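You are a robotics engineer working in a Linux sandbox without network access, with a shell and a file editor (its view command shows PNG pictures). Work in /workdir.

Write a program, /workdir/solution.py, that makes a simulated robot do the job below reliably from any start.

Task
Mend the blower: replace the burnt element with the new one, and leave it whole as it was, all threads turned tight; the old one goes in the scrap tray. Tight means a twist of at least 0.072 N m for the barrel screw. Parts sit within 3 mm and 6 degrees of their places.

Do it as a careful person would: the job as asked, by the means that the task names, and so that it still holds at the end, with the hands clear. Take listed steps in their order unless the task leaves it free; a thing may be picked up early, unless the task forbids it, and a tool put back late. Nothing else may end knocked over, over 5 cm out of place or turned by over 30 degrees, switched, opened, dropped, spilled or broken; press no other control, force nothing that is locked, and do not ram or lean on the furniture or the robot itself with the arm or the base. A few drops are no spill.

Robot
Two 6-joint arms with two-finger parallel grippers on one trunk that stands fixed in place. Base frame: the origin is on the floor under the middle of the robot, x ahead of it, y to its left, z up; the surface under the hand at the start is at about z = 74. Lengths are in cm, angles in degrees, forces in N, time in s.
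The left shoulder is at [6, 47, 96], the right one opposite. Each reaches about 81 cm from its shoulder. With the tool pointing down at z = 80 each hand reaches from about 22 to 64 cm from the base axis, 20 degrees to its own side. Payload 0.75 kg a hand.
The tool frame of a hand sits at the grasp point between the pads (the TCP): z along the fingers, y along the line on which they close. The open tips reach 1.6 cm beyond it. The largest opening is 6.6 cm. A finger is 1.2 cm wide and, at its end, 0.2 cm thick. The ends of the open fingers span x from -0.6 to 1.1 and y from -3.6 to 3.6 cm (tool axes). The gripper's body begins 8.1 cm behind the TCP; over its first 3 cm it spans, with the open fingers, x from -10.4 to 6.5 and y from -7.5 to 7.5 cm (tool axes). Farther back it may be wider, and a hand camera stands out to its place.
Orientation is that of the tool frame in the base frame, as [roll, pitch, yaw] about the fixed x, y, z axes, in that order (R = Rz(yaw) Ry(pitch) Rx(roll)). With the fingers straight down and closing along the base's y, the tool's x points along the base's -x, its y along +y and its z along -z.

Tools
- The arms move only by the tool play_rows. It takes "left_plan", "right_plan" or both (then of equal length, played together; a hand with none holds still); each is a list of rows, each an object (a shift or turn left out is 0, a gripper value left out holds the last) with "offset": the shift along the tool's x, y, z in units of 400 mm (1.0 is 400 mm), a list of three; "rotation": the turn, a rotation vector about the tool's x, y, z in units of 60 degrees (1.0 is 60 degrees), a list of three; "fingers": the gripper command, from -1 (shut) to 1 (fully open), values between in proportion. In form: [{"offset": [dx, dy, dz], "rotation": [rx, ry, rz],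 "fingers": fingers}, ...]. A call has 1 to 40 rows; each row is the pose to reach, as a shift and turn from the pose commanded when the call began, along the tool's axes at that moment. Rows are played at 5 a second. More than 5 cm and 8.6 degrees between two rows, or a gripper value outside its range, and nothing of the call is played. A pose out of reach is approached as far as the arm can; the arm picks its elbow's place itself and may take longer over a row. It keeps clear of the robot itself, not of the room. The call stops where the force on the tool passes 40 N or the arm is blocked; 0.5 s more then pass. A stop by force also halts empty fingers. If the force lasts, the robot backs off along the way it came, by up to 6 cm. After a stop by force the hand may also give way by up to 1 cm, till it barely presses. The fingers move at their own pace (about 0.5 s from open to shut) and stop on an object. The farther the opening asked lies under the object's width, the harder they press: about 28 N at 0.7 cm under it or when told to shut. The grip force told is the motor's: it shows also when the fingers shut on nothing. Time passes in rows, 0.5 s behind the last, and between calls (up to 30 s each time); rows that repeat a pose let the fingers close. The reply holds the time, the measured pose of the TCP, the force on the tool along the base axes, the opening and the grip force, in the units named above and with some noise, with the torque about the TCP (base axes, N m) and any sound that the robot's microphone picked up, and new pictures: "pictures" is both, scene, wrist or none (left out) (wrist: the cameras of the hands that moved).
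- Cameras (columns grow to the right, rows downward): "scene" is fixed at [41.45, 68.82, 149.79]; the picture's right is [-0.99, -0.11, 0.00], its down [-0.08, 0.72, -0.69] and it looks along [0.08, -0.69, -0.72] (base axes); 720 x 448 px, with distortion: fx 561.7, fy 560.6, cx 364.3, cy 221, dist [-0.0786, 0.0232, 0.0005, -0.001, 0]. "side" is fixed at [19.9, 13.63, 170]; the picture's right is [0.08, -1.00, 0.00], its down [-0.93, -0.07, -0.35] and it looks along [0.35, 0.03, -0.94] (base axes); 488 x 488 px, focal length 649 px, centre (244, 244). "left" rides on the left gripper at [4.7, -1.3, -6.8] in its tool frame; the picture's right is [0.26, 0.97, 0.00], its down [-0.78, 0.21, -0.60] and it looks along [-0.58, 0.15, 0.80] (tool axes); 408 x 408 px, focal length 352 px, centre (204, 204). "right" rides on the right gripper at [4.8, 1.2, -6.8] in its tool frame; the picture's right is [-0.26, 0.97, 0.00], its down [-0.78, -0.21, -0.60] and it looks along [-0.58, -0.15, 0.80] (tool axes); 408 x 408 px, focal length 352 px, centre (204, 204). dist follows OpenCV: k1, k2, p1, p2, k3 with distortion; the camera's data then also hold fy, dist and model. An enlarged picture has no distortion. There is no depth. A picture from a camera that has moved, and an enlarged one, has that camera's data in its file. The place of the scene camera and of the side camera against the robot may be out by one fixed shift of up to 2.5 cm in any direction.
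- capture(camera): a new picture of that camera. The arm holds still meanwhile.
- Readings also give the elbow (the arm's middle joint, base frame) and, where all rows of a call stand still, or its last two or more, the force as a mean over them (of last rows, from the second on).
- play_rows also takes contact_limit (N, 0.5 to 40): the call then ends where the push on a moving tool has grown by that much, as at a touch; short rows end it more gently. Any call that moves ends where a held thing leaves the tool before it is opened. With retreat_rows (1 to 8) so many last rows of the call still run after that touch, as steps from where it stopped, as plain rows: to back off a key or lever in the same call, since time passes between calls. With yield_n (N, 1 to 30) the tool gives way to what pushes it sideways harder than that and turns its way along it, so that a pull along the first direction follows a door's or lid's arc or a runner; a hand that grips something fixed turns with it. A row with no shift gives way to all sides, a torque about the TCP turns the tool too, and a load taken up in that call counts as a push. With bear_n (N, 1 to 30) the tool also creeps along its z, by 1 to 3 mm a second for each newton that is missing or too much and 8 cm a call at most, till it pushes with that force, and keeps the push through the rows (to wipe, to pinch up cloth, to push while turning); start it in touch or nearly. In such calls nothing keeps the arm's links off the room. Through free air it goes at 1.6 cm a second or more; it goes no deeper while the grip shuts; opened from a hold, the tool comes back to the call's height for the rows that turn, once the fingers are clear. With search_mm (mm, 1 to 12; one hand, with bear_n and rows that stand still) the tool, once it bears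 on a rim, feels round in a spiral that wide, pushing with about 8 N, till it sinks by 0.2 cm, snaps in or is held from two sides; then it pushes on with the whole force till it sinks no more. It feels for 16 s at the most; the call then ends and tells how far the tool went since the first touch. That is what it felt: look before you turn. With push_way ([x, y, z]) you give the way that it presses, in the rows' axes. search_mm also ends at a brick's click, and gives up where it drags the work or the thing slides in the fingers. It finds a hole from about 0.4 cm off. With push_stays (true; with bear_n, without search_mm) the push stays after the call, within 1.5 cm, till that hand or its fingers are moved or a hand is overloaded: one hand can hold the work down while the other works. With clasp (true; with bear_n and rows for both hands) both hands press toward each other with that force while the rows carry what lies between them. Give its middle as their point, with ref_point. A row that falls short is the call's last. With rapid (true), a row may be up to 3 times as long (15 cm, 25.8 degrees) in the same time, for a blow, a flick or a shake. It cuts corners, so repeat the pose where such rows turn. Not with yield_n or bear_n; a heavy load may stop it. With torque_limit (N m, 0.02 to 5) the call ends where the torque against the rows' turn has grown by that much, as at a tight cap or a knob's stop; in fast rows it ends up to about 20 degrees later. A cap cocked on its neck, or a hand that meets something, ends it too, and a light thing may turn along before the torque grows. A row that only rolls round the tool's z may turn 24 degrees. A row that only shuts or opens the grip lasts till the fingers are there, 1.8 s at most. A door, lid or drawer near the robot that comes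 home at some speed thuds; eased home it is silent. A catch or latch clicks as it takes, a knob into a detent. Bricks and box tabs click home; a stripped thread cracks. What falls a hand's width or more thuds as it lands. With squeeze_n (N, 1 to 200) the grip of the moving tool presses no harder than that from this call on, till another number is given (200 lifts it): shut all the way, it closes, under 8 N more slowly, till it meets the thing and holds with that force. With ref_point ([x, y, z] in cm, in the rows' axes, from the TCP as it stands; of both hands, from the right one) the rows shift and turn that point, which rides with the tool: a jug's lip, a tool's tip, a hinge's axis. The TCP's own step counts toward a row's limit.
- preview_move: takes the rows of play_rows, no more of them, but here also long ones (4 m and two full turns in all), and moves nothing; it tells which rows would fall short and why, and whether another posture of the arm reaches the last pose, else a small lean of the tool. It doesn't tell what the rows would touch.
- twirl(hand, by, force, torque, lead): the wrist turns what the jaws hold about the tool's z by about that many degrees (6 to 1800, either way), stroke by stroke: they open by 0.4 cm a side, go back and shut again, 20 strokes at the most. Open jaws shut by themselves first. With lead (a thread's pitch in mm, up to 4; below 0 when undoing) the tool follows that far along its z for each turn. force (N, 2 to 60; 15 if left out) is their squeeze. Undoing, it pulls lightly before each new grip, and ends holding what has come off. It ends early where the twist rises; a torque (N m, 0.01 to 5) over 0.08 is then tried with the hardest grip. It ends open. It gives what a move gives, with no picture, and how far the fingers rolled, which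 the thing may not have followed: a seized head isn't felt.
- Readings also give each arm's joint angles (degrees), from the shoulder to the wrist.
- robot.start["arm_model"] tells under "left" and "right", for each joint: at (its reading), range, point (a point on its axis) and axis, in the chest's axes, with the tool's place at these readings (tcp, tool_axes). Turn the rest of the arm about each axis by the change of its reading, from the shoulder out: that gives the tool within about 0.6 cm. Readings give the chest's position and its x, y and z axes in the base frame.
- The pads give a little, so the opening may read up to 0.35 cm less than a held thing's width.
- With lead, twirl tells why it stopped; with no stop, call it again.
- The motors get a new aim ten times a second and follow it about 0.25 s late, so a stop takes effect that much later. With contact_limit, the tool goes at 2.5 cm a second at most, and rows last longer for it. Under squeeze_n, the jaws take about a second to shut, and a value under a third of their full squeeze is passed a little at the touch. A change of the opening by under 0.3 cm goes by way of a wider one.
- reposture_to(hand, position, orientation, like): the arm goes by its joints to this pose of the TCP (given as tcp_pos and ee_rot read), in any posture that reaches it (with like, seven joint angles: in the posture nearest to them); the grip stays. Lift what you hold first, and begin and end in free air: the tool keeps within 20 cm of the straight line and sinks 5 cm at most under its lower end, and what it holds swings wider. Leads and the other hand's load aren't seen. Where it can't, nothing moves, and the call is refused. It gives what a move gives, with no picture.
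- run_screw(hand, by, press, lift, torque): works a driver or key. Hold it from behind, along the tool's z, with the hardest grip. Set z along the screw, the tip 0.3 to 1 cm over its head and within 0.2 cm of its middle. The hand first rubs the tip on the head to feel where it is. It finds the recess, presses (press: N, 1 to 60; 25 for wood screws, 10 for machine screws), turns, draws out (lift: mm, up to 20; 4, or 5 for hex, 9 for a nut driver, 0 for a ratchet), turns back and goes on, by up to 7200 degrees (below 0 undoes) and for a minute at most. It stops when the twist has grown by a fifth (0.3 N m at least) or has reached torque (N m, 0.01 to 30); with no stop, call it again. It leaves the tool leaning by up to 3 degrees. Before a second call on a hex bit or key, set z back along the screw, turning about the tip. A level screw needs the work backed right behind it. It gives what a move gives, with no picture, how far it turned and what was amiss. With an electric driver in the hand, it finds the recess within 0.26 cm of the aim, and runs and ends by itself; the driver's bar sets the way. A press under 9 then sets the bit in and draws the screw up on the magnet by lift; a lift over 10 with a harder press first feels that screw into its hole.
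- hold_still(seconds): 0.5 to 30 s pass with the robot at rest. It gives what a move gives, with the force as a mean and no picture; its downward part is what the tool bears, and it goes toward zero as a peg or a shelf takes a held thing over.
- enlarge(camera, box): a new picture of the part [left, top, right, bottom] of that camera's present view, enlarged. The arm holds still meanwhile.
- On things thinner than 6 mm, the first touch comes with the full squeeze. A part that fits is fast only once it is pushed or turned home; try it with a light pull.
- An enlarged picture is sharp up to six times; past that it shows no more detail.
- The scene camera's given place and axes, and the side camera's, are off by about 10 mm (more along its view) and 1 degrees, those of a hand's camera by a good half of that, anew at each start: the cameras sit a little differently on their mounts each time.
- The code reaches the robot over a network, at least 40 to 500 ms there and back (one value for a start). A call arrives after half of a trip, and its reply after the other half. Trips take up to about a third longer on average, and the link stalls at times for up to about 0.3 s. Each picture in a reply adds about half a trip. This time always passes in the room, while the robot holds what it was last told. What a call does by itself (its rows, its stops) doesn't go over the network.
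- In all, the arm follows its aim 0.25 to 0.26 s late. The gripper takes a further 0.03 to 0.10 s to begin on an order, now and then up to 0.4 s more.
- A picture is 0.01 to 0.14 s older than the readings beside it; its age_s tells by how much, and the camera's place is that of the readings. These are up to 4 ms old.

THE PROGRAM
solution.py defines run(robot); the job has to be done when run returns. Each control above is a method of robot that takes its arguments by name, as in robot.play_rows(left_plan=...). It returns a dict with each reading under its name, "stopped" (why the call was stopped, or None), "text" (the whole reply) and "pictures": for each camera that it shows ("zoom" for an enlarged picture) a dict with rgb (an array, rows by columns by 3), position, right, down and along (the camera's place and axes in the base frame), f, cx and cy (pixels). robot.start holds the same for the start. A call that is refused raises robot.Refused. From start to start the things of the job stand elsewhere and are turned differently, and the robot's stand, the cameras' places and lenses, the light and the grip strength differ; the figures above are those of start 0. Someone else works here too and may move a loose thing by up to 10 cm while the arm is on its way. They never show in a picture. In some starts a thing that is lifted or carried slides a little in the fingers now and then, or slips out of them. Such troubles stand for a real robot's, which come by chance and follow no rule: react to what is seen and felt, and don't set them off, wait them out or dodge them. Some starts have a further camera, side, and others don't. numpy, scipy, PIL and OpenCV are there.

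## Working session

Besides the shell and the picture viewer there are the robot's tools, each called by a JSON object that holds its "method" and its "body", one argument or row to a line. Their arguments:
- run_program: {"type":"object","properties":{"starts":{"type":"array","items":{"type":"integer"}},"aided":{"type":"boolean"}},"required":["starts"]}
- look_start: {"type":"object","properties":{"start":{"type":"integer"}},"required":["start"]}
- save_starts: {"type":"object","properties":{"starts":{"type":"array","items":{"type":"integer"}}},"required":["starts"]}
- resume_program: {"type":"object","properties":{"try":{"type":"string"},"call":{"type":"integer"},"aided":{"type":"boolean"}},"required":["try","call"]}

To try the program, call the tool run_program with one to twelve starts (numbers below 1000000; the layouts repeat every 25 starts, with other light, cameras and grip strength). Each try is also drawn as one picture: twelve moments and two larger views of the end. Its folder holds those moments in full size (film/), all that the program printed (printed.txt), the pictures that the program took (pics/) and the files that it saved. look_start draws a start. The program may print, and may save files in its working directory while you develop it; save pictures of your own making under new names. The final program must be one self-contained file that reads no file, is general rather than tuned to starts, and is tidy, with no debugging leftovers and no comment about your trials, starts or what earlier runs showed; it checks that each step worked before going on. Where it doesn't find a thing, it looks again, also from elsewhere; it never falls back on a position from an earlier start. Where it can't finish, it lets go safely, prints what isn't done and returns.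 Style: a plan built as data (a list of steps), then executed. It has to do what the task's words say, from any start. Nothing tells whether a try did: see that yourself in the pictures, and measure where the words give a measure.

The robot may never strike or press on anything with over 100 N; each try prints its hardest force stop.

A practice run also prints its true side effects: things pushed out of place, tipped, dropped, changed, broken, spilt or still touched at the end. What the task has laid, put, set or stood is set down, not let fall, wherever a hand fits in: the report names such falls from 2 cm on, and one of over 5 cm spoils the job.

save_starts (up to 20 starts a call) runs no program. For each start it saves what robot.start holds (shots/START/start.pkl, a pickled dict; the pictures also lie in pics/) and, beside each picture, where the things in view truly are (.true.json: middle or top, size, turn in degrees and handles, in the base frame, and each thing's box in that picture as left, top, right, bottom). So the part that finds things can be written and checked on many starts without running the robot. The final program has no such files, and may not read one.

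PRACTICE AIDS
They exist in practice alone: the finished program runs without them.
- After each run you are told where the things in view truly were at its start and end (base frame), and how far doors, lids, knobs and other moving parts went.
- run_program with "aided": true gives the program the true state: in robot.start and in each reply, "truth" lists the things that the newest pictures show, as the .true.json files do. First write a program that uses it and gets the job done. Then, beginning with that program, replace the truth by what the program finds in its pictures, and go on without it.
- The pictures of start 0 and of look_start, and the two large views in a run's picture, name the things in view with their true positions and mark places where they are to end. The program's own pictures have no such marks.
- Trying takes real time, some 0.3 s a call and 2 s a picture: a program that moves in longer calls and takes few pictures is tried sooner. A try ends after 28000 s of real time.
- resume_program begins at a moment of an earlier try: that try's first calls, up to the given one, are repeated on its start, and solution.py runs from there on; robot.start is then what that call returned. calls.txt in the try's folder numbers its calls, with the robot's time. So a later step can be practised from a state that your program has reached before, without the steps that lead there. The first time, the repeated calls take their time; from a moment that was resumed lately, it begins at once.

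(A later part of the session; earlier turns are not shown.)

View /workdir/pics/b.png

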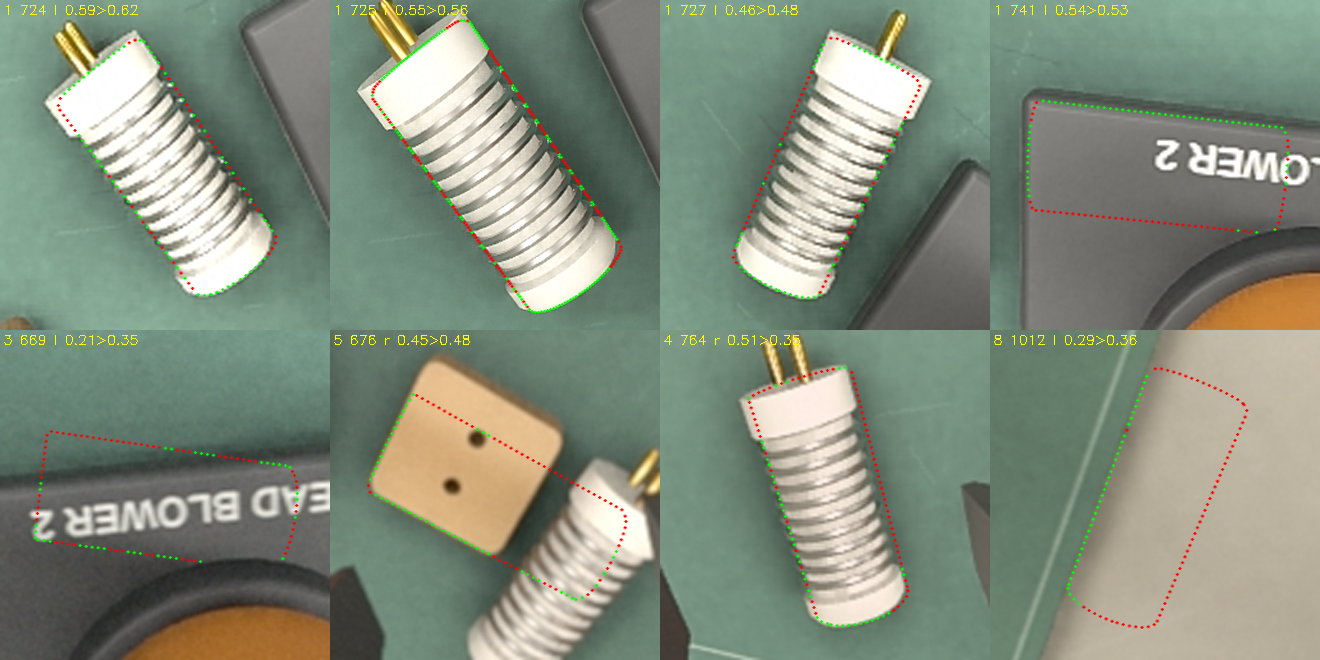

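View /workdir/pics/a.png

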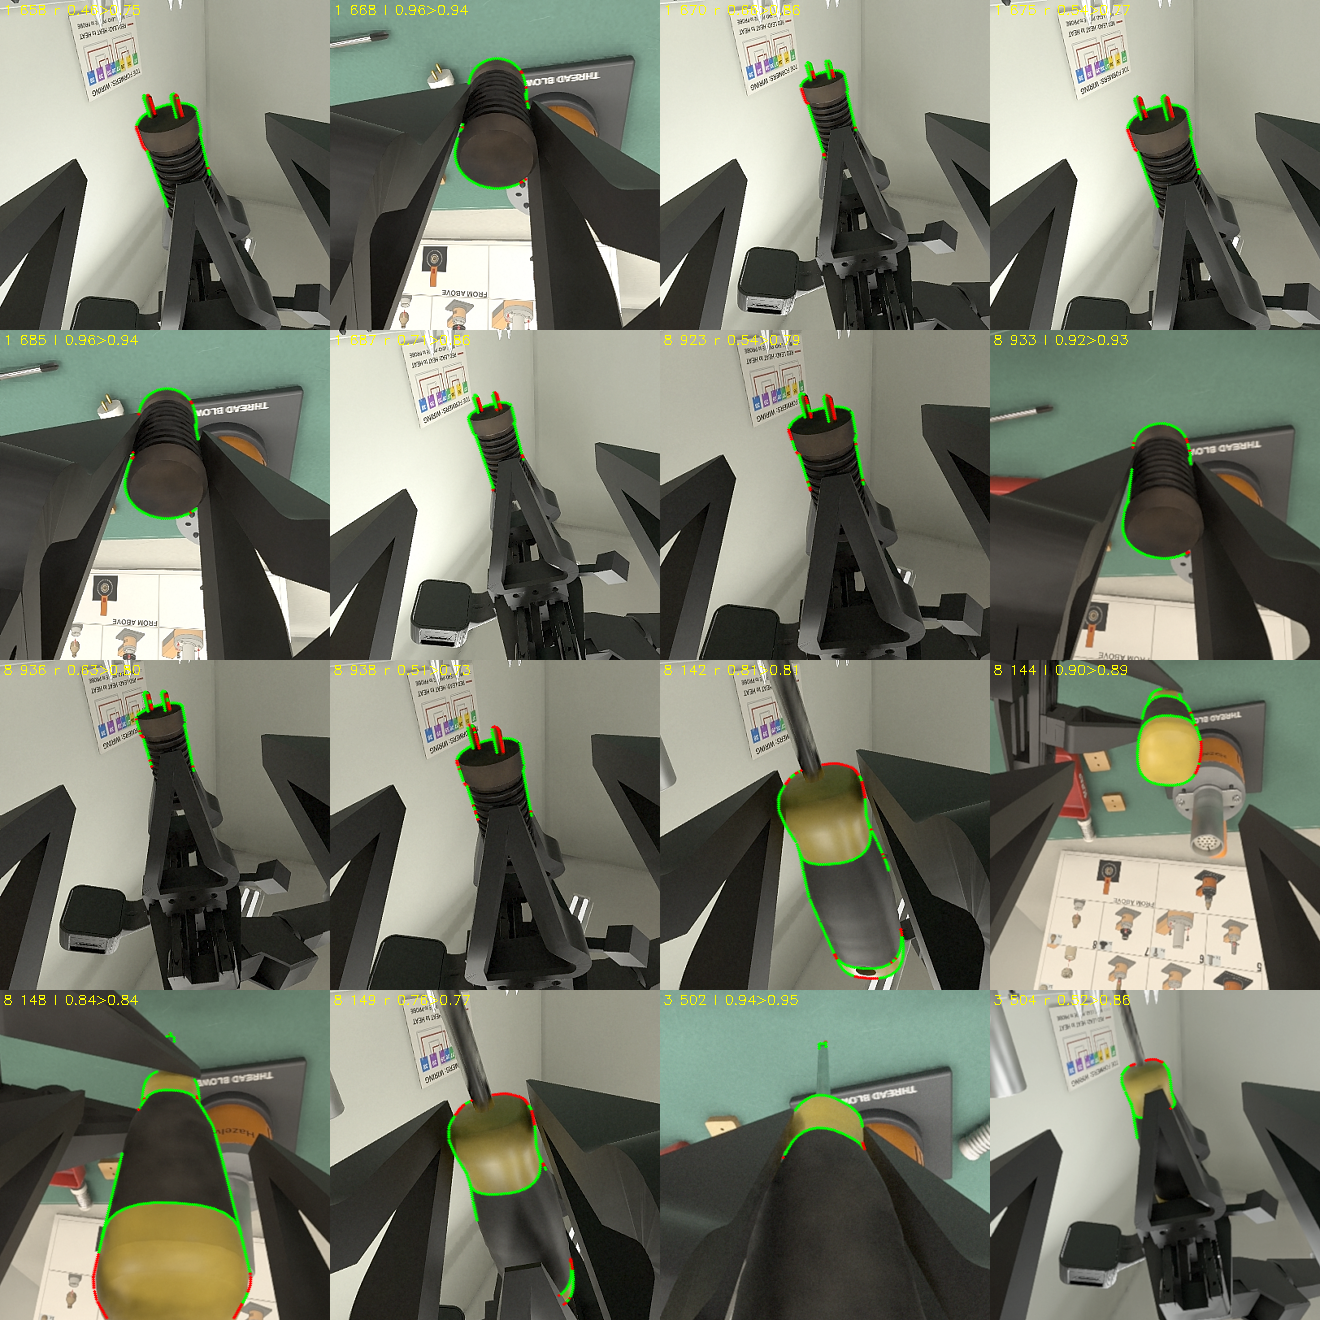

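```bash
cd /workdir && wc -l dev/src/*.py && cat dev/src/a_motion.py dev/src/b_arm.py
```

```text
  211 dev/src/a_motion.py
  200 dev/src/b_arm.py
  118 dev/src/c_shapes.py
  117 dev/src/d_models.py
  174 dev/src/e_vision.py
  228 dev/src/f_world.py
   67 dev/src/g_room.py
  195 dev/src/h_look.py
  326 dev/src/i_hands.py
  330 dev/src/j_job.py
 1966 total
"""Mends the hand blower: strips it, swaps the burnt element and builds it up again.

Lengths are in cm and angles in degrees. Poses are (position, rotation matrix) in the base frame.
"""
import collections
import functools
import itertools

import cv2
import numpy as np
from scipy.spatial import cKDTree
from scipy.spatial.transform import Rotation

UPRIGHT = X, Y, Z = np.eye(3)
ORIGIN = np.zeros(3)


class Trouble(Exception):
    """A step did not work. It may name steps that have to be done before it is tried again."""

    def __init__(self, what, first=()):
        super().__init__(what)
        self.first = first


# ---------------------------------------------------------------- geometry

def vec(*values):
    return np.array(values, float)


def norm(v):
    return float(np.linalg.norm(v))


def unit(v):
    v = np.asarray(v, float)
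    return v / np.maximum(np.linalg.norm(v, axis=-1, keepdims=True), 1e-9)


def turn(rotvec):
    """The matrix of a rotation vector."""
    return cv2.Rodrigues(np.radians(np.asarray(rotvec, float)))[0]


def rotvec(R):
    return Rotation.from_matrix(R).as_rotvec(degrees=True)


def orthonormal(R):
    u, _, v = np.linalg.svd(np.asarray(R, float))
    return u @ v


def frame(z, x):
    """Axes with this z, and an x as near to the given one as can be."""
    z = unit(z)
    x = unit(x - z * np.dot(x, z))
    return np.array([x, np.cross(z, x), z]).T


def swing(a, b):
    """The smallest rotation that takes direction a to direction b."""
    a, b = unit(a), unit(b)
    axis = np.cross(a, b)
    return turn(unit(axis) * np.degrees(np.arctan2(norm(axis), a @ b)))


def angle_between(a, b):
    return float(np.degrees(np.arccos(np.clip(unit(a) @ unit(b), -1, 1))))


def along(line, way):
    """That direction of a line which is nearer to the given way."""
    return line if line @ way >= 0 else -line


def heading(angle):
    return vec(np.cos(np.radians(angle)), np.sin(np.radians(angle)), 0)


def bearing(v):
    return float(np.degrees(np.arctan2(v[1], v[0])))


def wrap(angle, period=360):
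    return (angle + period / 2) % period - period / 2


def downward(camera_side):
    """Fingers straight down, with the hand camera toward this bearing."""
    return frame(-Z, heading(camera_side))


# ---------------------------------------------------------------- arms

# What is learnt of an arm: its joints' zero offsets, their flex under weight,
# the place of the camera on the hand, and a local shift and turn of the hand.
OFFSETS, FLEX, MOUNT, LOCAL = (slice(k, k + 6) for k in (0, 6, 12, 18))
ARM_ERRORS = 24


class Link:
    """Passes calls on to the robot, and keeps the newest readings and what was heard."""

    def __init__(self, robot):
        self.robot = robot
        self.readings = robot.start
        self.sounds = []

    def call(self, name, **arguments):
        try:
            reply = getattr(self.robot, name)(**arguments)
        except self.robot.Refused as refusal:
            raise Trouble(f"a call was refused: {refusal}") from refusal
        if "left_tcp_pos" in reply:
            self.readings = reply
        self.sounds += [line for line in reply["text"].splitlines() if line.startswith("heard")]
        return reply

    def heard(self, sound):
        return any(sound in line for line in self.sounds)


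class Chain:
    """Kinematics of the six joints of an arm."""

    JOINTS = [0, 1, 3, 4, 5, 6]

    def __init__(self, start, side):
        model = start["arm_model"][side]
        chest = np.array(start["chest position"], float).round(0)
        self.home = np.array(model["at"])[self.JOINTS]
        self.limits = np.array(model["range"])[self.JOINTS]
        self.points = np.array(model["point"])[self.JOINTS] + chest
        self.axes = unit(np.array(model["axis"])[self.JOINTS])
        self.tcp = np.array(model["tcp"]) + chest
        self.tool_axes = orthonormal(np.array(model["tool_axes"]).T)
        self.shoulder, elbow, wrist = self.points[[1, 2, 4]]
        self.wrist = self.tool_axes.T @ (wrist - self.tcp)
        self.lengths = norm(elbow - self.shoulder), norm(wrist - elbow)
        self.zeros = np.zeros(6)
        self.zeros[:3] = self.home[:3] - vec(self.axes[0, 2] * bearing(wrist - self.shoulder),
                                             0, angle_between(elbow - self.shoulder, wrist - elbow))
        self.zeros[1] -= np.degrees(np.arctan2((elbow - self.shoulder) @ heading(bearing(wrist - self.shoulder)),
                                               (elbow - self.shoulder)[2]))

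    def links(self, q):
        """The tool's pose, and a point on and the direction of each joint's axis."""
        R, t, points, axes = np.eye(3), np.zeros(3), [], []
        for point, axis, angle in zip(self.points, self.axes, q - self.home):
            points.append(R @ point + t)
            axes.append(R @ axis)
            step = turn(axis * angle)
            t = t + R @ (point - step @ point)
            R = R @ step
        return R @ self.tcp + t, R @ self.tool_axes, np.array(points), np.array(axes)

    def forward(self, q):
        return self.links(q)[:2]

    def jacobian(self, q):
        p, _, points, axes = self.links(q)
        return np.vstack([np.radians(np.cross(axes, p - points).T), axes.T])

    def solve(self, p, R, near=None):
        """Joint angles for a pose, elbow up; None if it is out of reach.

        Of the two wrist postures it takes the one nearer to the given angles, else the unflipped.
        """
        wrist = p + R @ self.wrist - self.shoulder
        reach = norm(wrist)
        upper, fore = self.lengths
        if not 20 < reach < upper + fore - 0.02:
            return None
        bend = np.degrees(np.arccos((reach ** 2 - upper ** 2 - fore ** 2) / (2 * upper * fore)))
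        lift = np.degrees(np.arctan2(wrist[2], np.hypot(*wrist[:2]))
                          + np.arcsin(fore * np.sin(np.radians(bend)) / reach))
        q = vec(self.axes[0, 2] * bearing(wrist), 90 - lift, bend, 0, 0, 0) + self.zeros
        _, plain, _, axes = self.links(q)
        basis = frame(axes[3], np.cross(axes[4], axes[3]))
        M = basis.T @ R @ plain.T @ basis
        first, pitch = np.degrees([np.arctan2(M[1, 2], M[0, 2]), np.arccos(np.clip(M[2, 2], -1, 1))])
        last = np.degrees(np.arctan2(M[2, 1], -M[2, 0])) * np.sign(axes[5] @ axes[3])
        postures = [vec(first, pitch, last), vec(wrap(first + 180), -pitch, wrap(last + 180))]
        if near is None:
            q[3:] = min(postures, key=lambda w: abs(w[0]))
        else:
            postures = [near[3:] + wrap(w - near[3:]) for w in postures]
            q[3:] = min(postures, key=lambda w: norm(w - near[3:]))
        return self.polish(p, R, q)

    def polish(self, p, R, q, damping=1e-5):
        for _ in range(2):
            at, axes = self.forward(q)
            J = self.jacobian(q)
            q = q + np.linalg.solve(J.T @ J + damping * np.eye(6),
                                    J.T @ np.r_[p - at, rotvec(R @ axes.T)])
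        return q

    def allows(self, q, margin=3):
        return q is not None and bool(np.all(q > self.limits[:, 0] + margin)
                                      and np.all(q < self.limits[:, 1] - margin))

    def gravity(self, q):
        """The weight that each joint bears, as a lever arm of the hand's weight."""
        p, R, points, axes = self.links(q)
        masses = [(1, 1.2, (points[1] + points[2]) / 2), (2, 1.0, (points[2] + points[4]) / 2),
                  (5, 1.0, p + R @ vec(-1.5, 0, -12))]
        return np.array([sum(mass * axes[j] @ np.cross(at - points[j], -Z)
                             for last, mass, at in masses if j <= last) for j in range(6)])


class Arm:
    """One arm, moved in true poses: its readings are corrected by what its camera has seen.

    The joints trail their command by the sag under gravity and by a band of friction.
    The arm tracks that lead and adds it to what it commands.
    """

    SAG = vec(0, -0.013, -0.0104, -0.01, -0.012, 0)
    FRICTION = vec(0.15, 0.27, 0.3, 0.18, 0.24, 0.18)
    FRICTION_UNDER_LOAD = vec(0, 0.0056, 0.0035, 0, 0.005, 0)
    OPENING = 6.6

    def __init__(self, link, side):
        self.link, self.side = link, side
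        self.chain = Chain(link.robot.start, side)
        self.play_state = np.zeros(6)
        self.errors = np.zeros(ARM_ERRORS)

    def read(self, name):
        return self.link.readings[f"{self.side}_{name}"]

    @property
    def gap(self):
        return self.read("finger_gap")

    @property
    def q(self):
        """The joint angles as read, refined with the pose as read."""
        coarse = np.array(self.read("joint angles"))[Chain.JOINTS]
        p, R = self.chain.forward(coarse)
        axes = Rotation.from_euler("xyz", self.read("ee_rot"), degrees=True).as_matrix()
        weight = vec(5, 5, 5, 1, 1, 1)
        J = self.chain.jacobian(coarse) * weight[:, None]
        miss = np.r_[self.read("tcp_pos") - p, rotvec(axes @ R.T)] * weight
        return coarse + np.linalg.solve(J.T @ J + np.eye(6), J.T @ miss)

    def pose_at(self, q, errors=None):
        errors = self.errors if errors is None else errors
        p, R = self.chain.forward(q + errors[OFFSETS] + errors[FLEX] * self.chain.gravity(q))
        return p + errors[LOCAL][:3], turn(errors[LOCAL][3:]) @ R

    def pose(self):
        return self.pose_at(self.q)

    def point(self, in_tool):
        p, R = self.pose()
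        return p + R @ in_tool

    def joints_for(self, p, R, near=None):
        """The readings at which the tool truly has this pose; None if it cannot."""
        errors = self.errors
        q = self.chain.solve(p - errors[LOCAL][:3], turn(-errors[LOCAL][3:]) @ R, near)
        if q is None:
            return None
        q = q - errors[OFFSETS] - errors[FLEX] * self.chain.gravity(q)
        return q if self.chain.allows(q) and q[2] > 14 else None

    def reach(self, p, R, near=None):
        q = self.joints_for(p, R, near)
        if q is None:
            raise Trouble(f"the {self.side} arm cannot reach {np.round(p, 1)}")
        return q

    def lean(self, p, R, about):
        """The least turn about p that brings a pose within reach; this point of the tool is at p."""
        lever, back = R @ (self.chain.wrist - about), self.chain.shoulder - p
        most = sum(self.chain.lengths) * np.cos(np.radians(19 + self.errors[OFFSETS][2]) / 2) - 0.12
        cosine = (back @ back + lever @ lever - most ** 2) / (2 * norm(back) * norm(lever))
        spare = np.degrees(np.arccos(np.clip(cosine, -1, 1))) - angle_between(lever, back)
        return unit(np.cross(lever, back)) * max(-spare, 0)

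    def leaned(self, p, R, about):
        return turn(self.lean(p, R, about)) @ R

    def lead(self, q):
        """The middle and the half width of the band in which the command may lie at rest."""
        weight = self.chain.gravity(q)
        return self.SAG * weight, self.FRICTION + self.FRICTION_UNDER_LOAD * np.abs(weight)

    def command(self, q, play_state):
        sag, band = self.lead(q)
        return q + sag + band * play_state

    def send(self, rows, **options):
        """Plays rows, and returns whether they ended on the torque; any other stop is a trouble."""
        stop = self.link.call("play_rows", **{f"{self.side}_plan": rows}, **options)["stopped"]
        if stop:
            sag, band = self.lead(self.q)
            self.play_state = np.clip(-sag / band, -1.2, 1.2)
            if "torque grew" not in stop:
                raise Trouble(f"the {self.side} arm {stop}")
        return bool(stop)

    def play(self, path, free=True, boost=1.0):
        """Plays one call along these joint angles. Not free: the tool may lean on something."""
        start = self.q
        origin, axes = last = self.chain.forward(self.command(start, self.play_state))
        state = np.clip(self.play_state, -1.3, 1.3) if free else self.play_state
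        anchor, rows = start, []
        for q in path:
            moves = np.abs(q - anchor) > 0.03
            way = np.sign(q - anchor)
            state = np.where(moves & (state * way < 1), state + boost * (way - state), state)
            anchor = np.where(moves, q, anchor)
            p, R = self.chain.forward(self.command(q, state))
            spin = rotvec(last[1].T @ R)
            parts = int(np.ceil(max(norm(p - last[0]) / 4.8, norm(spin) / 8.3, 1e-6)))
            for share in np.arange(1, parts + 1) / parts:
                rows.append({"offset": (axes.T @ (last[0] + (p - last[0]) * share - origin) / 40).tolist(),
                             "rotation": (rotvec(axes.T @ last[1] @ turn(spin * share)) / 60).tolist()})
            last = p, R
        self.send(rows)
        end = self.q
        self.play_state = state + (path[-1] - end) / self.lead(end)[1]
        if free:
            driven = (np.abs(end - start) > 0.15) & (np.abs(state) > 0.5) | (np.ptp(path, axis=0) > 1)
            self.play_state = np.where(driven, 0.7 * np.sign(state) + 0.3 * self.play_state, self.play_state)
            self.play_state = np.clip(self.play_state, -1.5, 1.5)

    def follow(self, path):
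        """Plays a path of any length."""
        for part in np.array_split(np.array(path), int(np.ceil(len(path) / 22))):
            self.play(list(part))

    def line(self, p, R, about, step):
        """A joint path on which a point of the tool goes straight to p."""
        q = self.q
        p0, R0 = self.pose_at(q)
        p0 = p0 + R0 @ about
        spin = rotvec(R @ R0.T)
        count = int(np.ceil(max(norm(p - p0) / step, norm(spin) / 6.5, 1e-6)))
        path = []
        for share in np.arange(1, count + 1) / count:
            at = p0 + (p - p0) * share
            axes = self.leaned(at, turn(spin * share) @ R0, about)
            q = self.reach(at - axes @ about, axes, q)
            path.append(q)
        return path

    def move(self, p, R, about=ORIGIN, step=3.0):
        self.follow(self.line(p, R, about, step))

    def sweep(self, target):
        """Goes to these joint angles, all joints together."""
        q = self.q
        probes = [self.chain.forward(q + (target - q) * share) for share in np.linspace(0, 1, 13)]
        pace = max(max(norm(a[0] - b[0]) / 3.4, norm(rotvec(a[1].T @ b[1])) / 6.5)
                   for a, b in zip(probes, probes[1:]))
        count = int(np.ceil(12 * pace + 1e-6))
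        self.follow([q + (target - q) * k / count for k in range(1, count + 1)])

    def nudge(self, p, R, about=ORIGIN, free=True):
        """One small step that puts a point of the tool at p, with as few joints as it takes."""
        q = self.q
        at, axes = self.pose_at(q)
        R, lever = self.leaned(p, R, about), axes @ about
        J = self.chain.jacobian(q)
        J[:3] += np.radians(np.cross(J[3:].T, lever).T)
        weight = vec(1, 1, 0.5, 0.06, 0.06, 0.06)
        miss = np.r_[p - at - lever, rotvec(R @ axes.T)] * weight
        J = J * weight[:, None]
        used = np.ones(6, bool)
        while True:
            step = np.zeros(6)
            step[used] = np.linalg.solve(J[:, used].T @ J[:, used] + 4e-4 * np.eye(used.sum()), J[:, used].T @ miss)
            slight = np.where(used, np.abs(step) * np.maximum(np.linalg.norm(J, axis=0), 0.2), np.inf)
            if slight.min() > 0.045 or used.sum() == 1:
                break
            used[slight.argmin()] = False
        self.play([q + step], free, boost=0.8)

    def push(self, by):
        """Sends the tool this much beyond where it is, whatever holds it; returns how far it went."""
        p, R = self.pose()
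        self.nudge(p + by, R, free=False)
        return (self.pose()[0] - p) @ unit(by)

    def settle(self, p, R, about=ORIGIN, within=0.08, tries=8):
        """Brings a point of the tool to p, within this distance sideways."""
        R = self.leaned(p, R, about)
        for _ in range(tries):
            at, axes = self.pose()
            miss = p - at - axes @ about
            if norm(miss[:2]) < within and abs(miss[2]) < 0.12 + within and norm(rotvec(R @ axes.T)) < 1.2:
                break
            self.nudge(p, R, about)

    def go(self, p, R, about=ORIGIN, within=0.15, step=3.0):
        self.move(p, R, about, step)
        self.settle(p, R, about, within)

    def roll(self, by, step=22, **options):
        """Turns the last joint alone; positive is clockwise, seen from behind the hand."""
        count = int(np.ceil(abs(by) / step + 1e-6))
        return self.send([{"rotation": [0, 0, by * k / count / 60]} for k in range(1, count + 1)], **options)

    def set_fingers(self, opening, rows=2, **options):
        self.send([{"fingers": 2 * min(opening / self.OPENING, 1) - 1}] * rows, **options)
```

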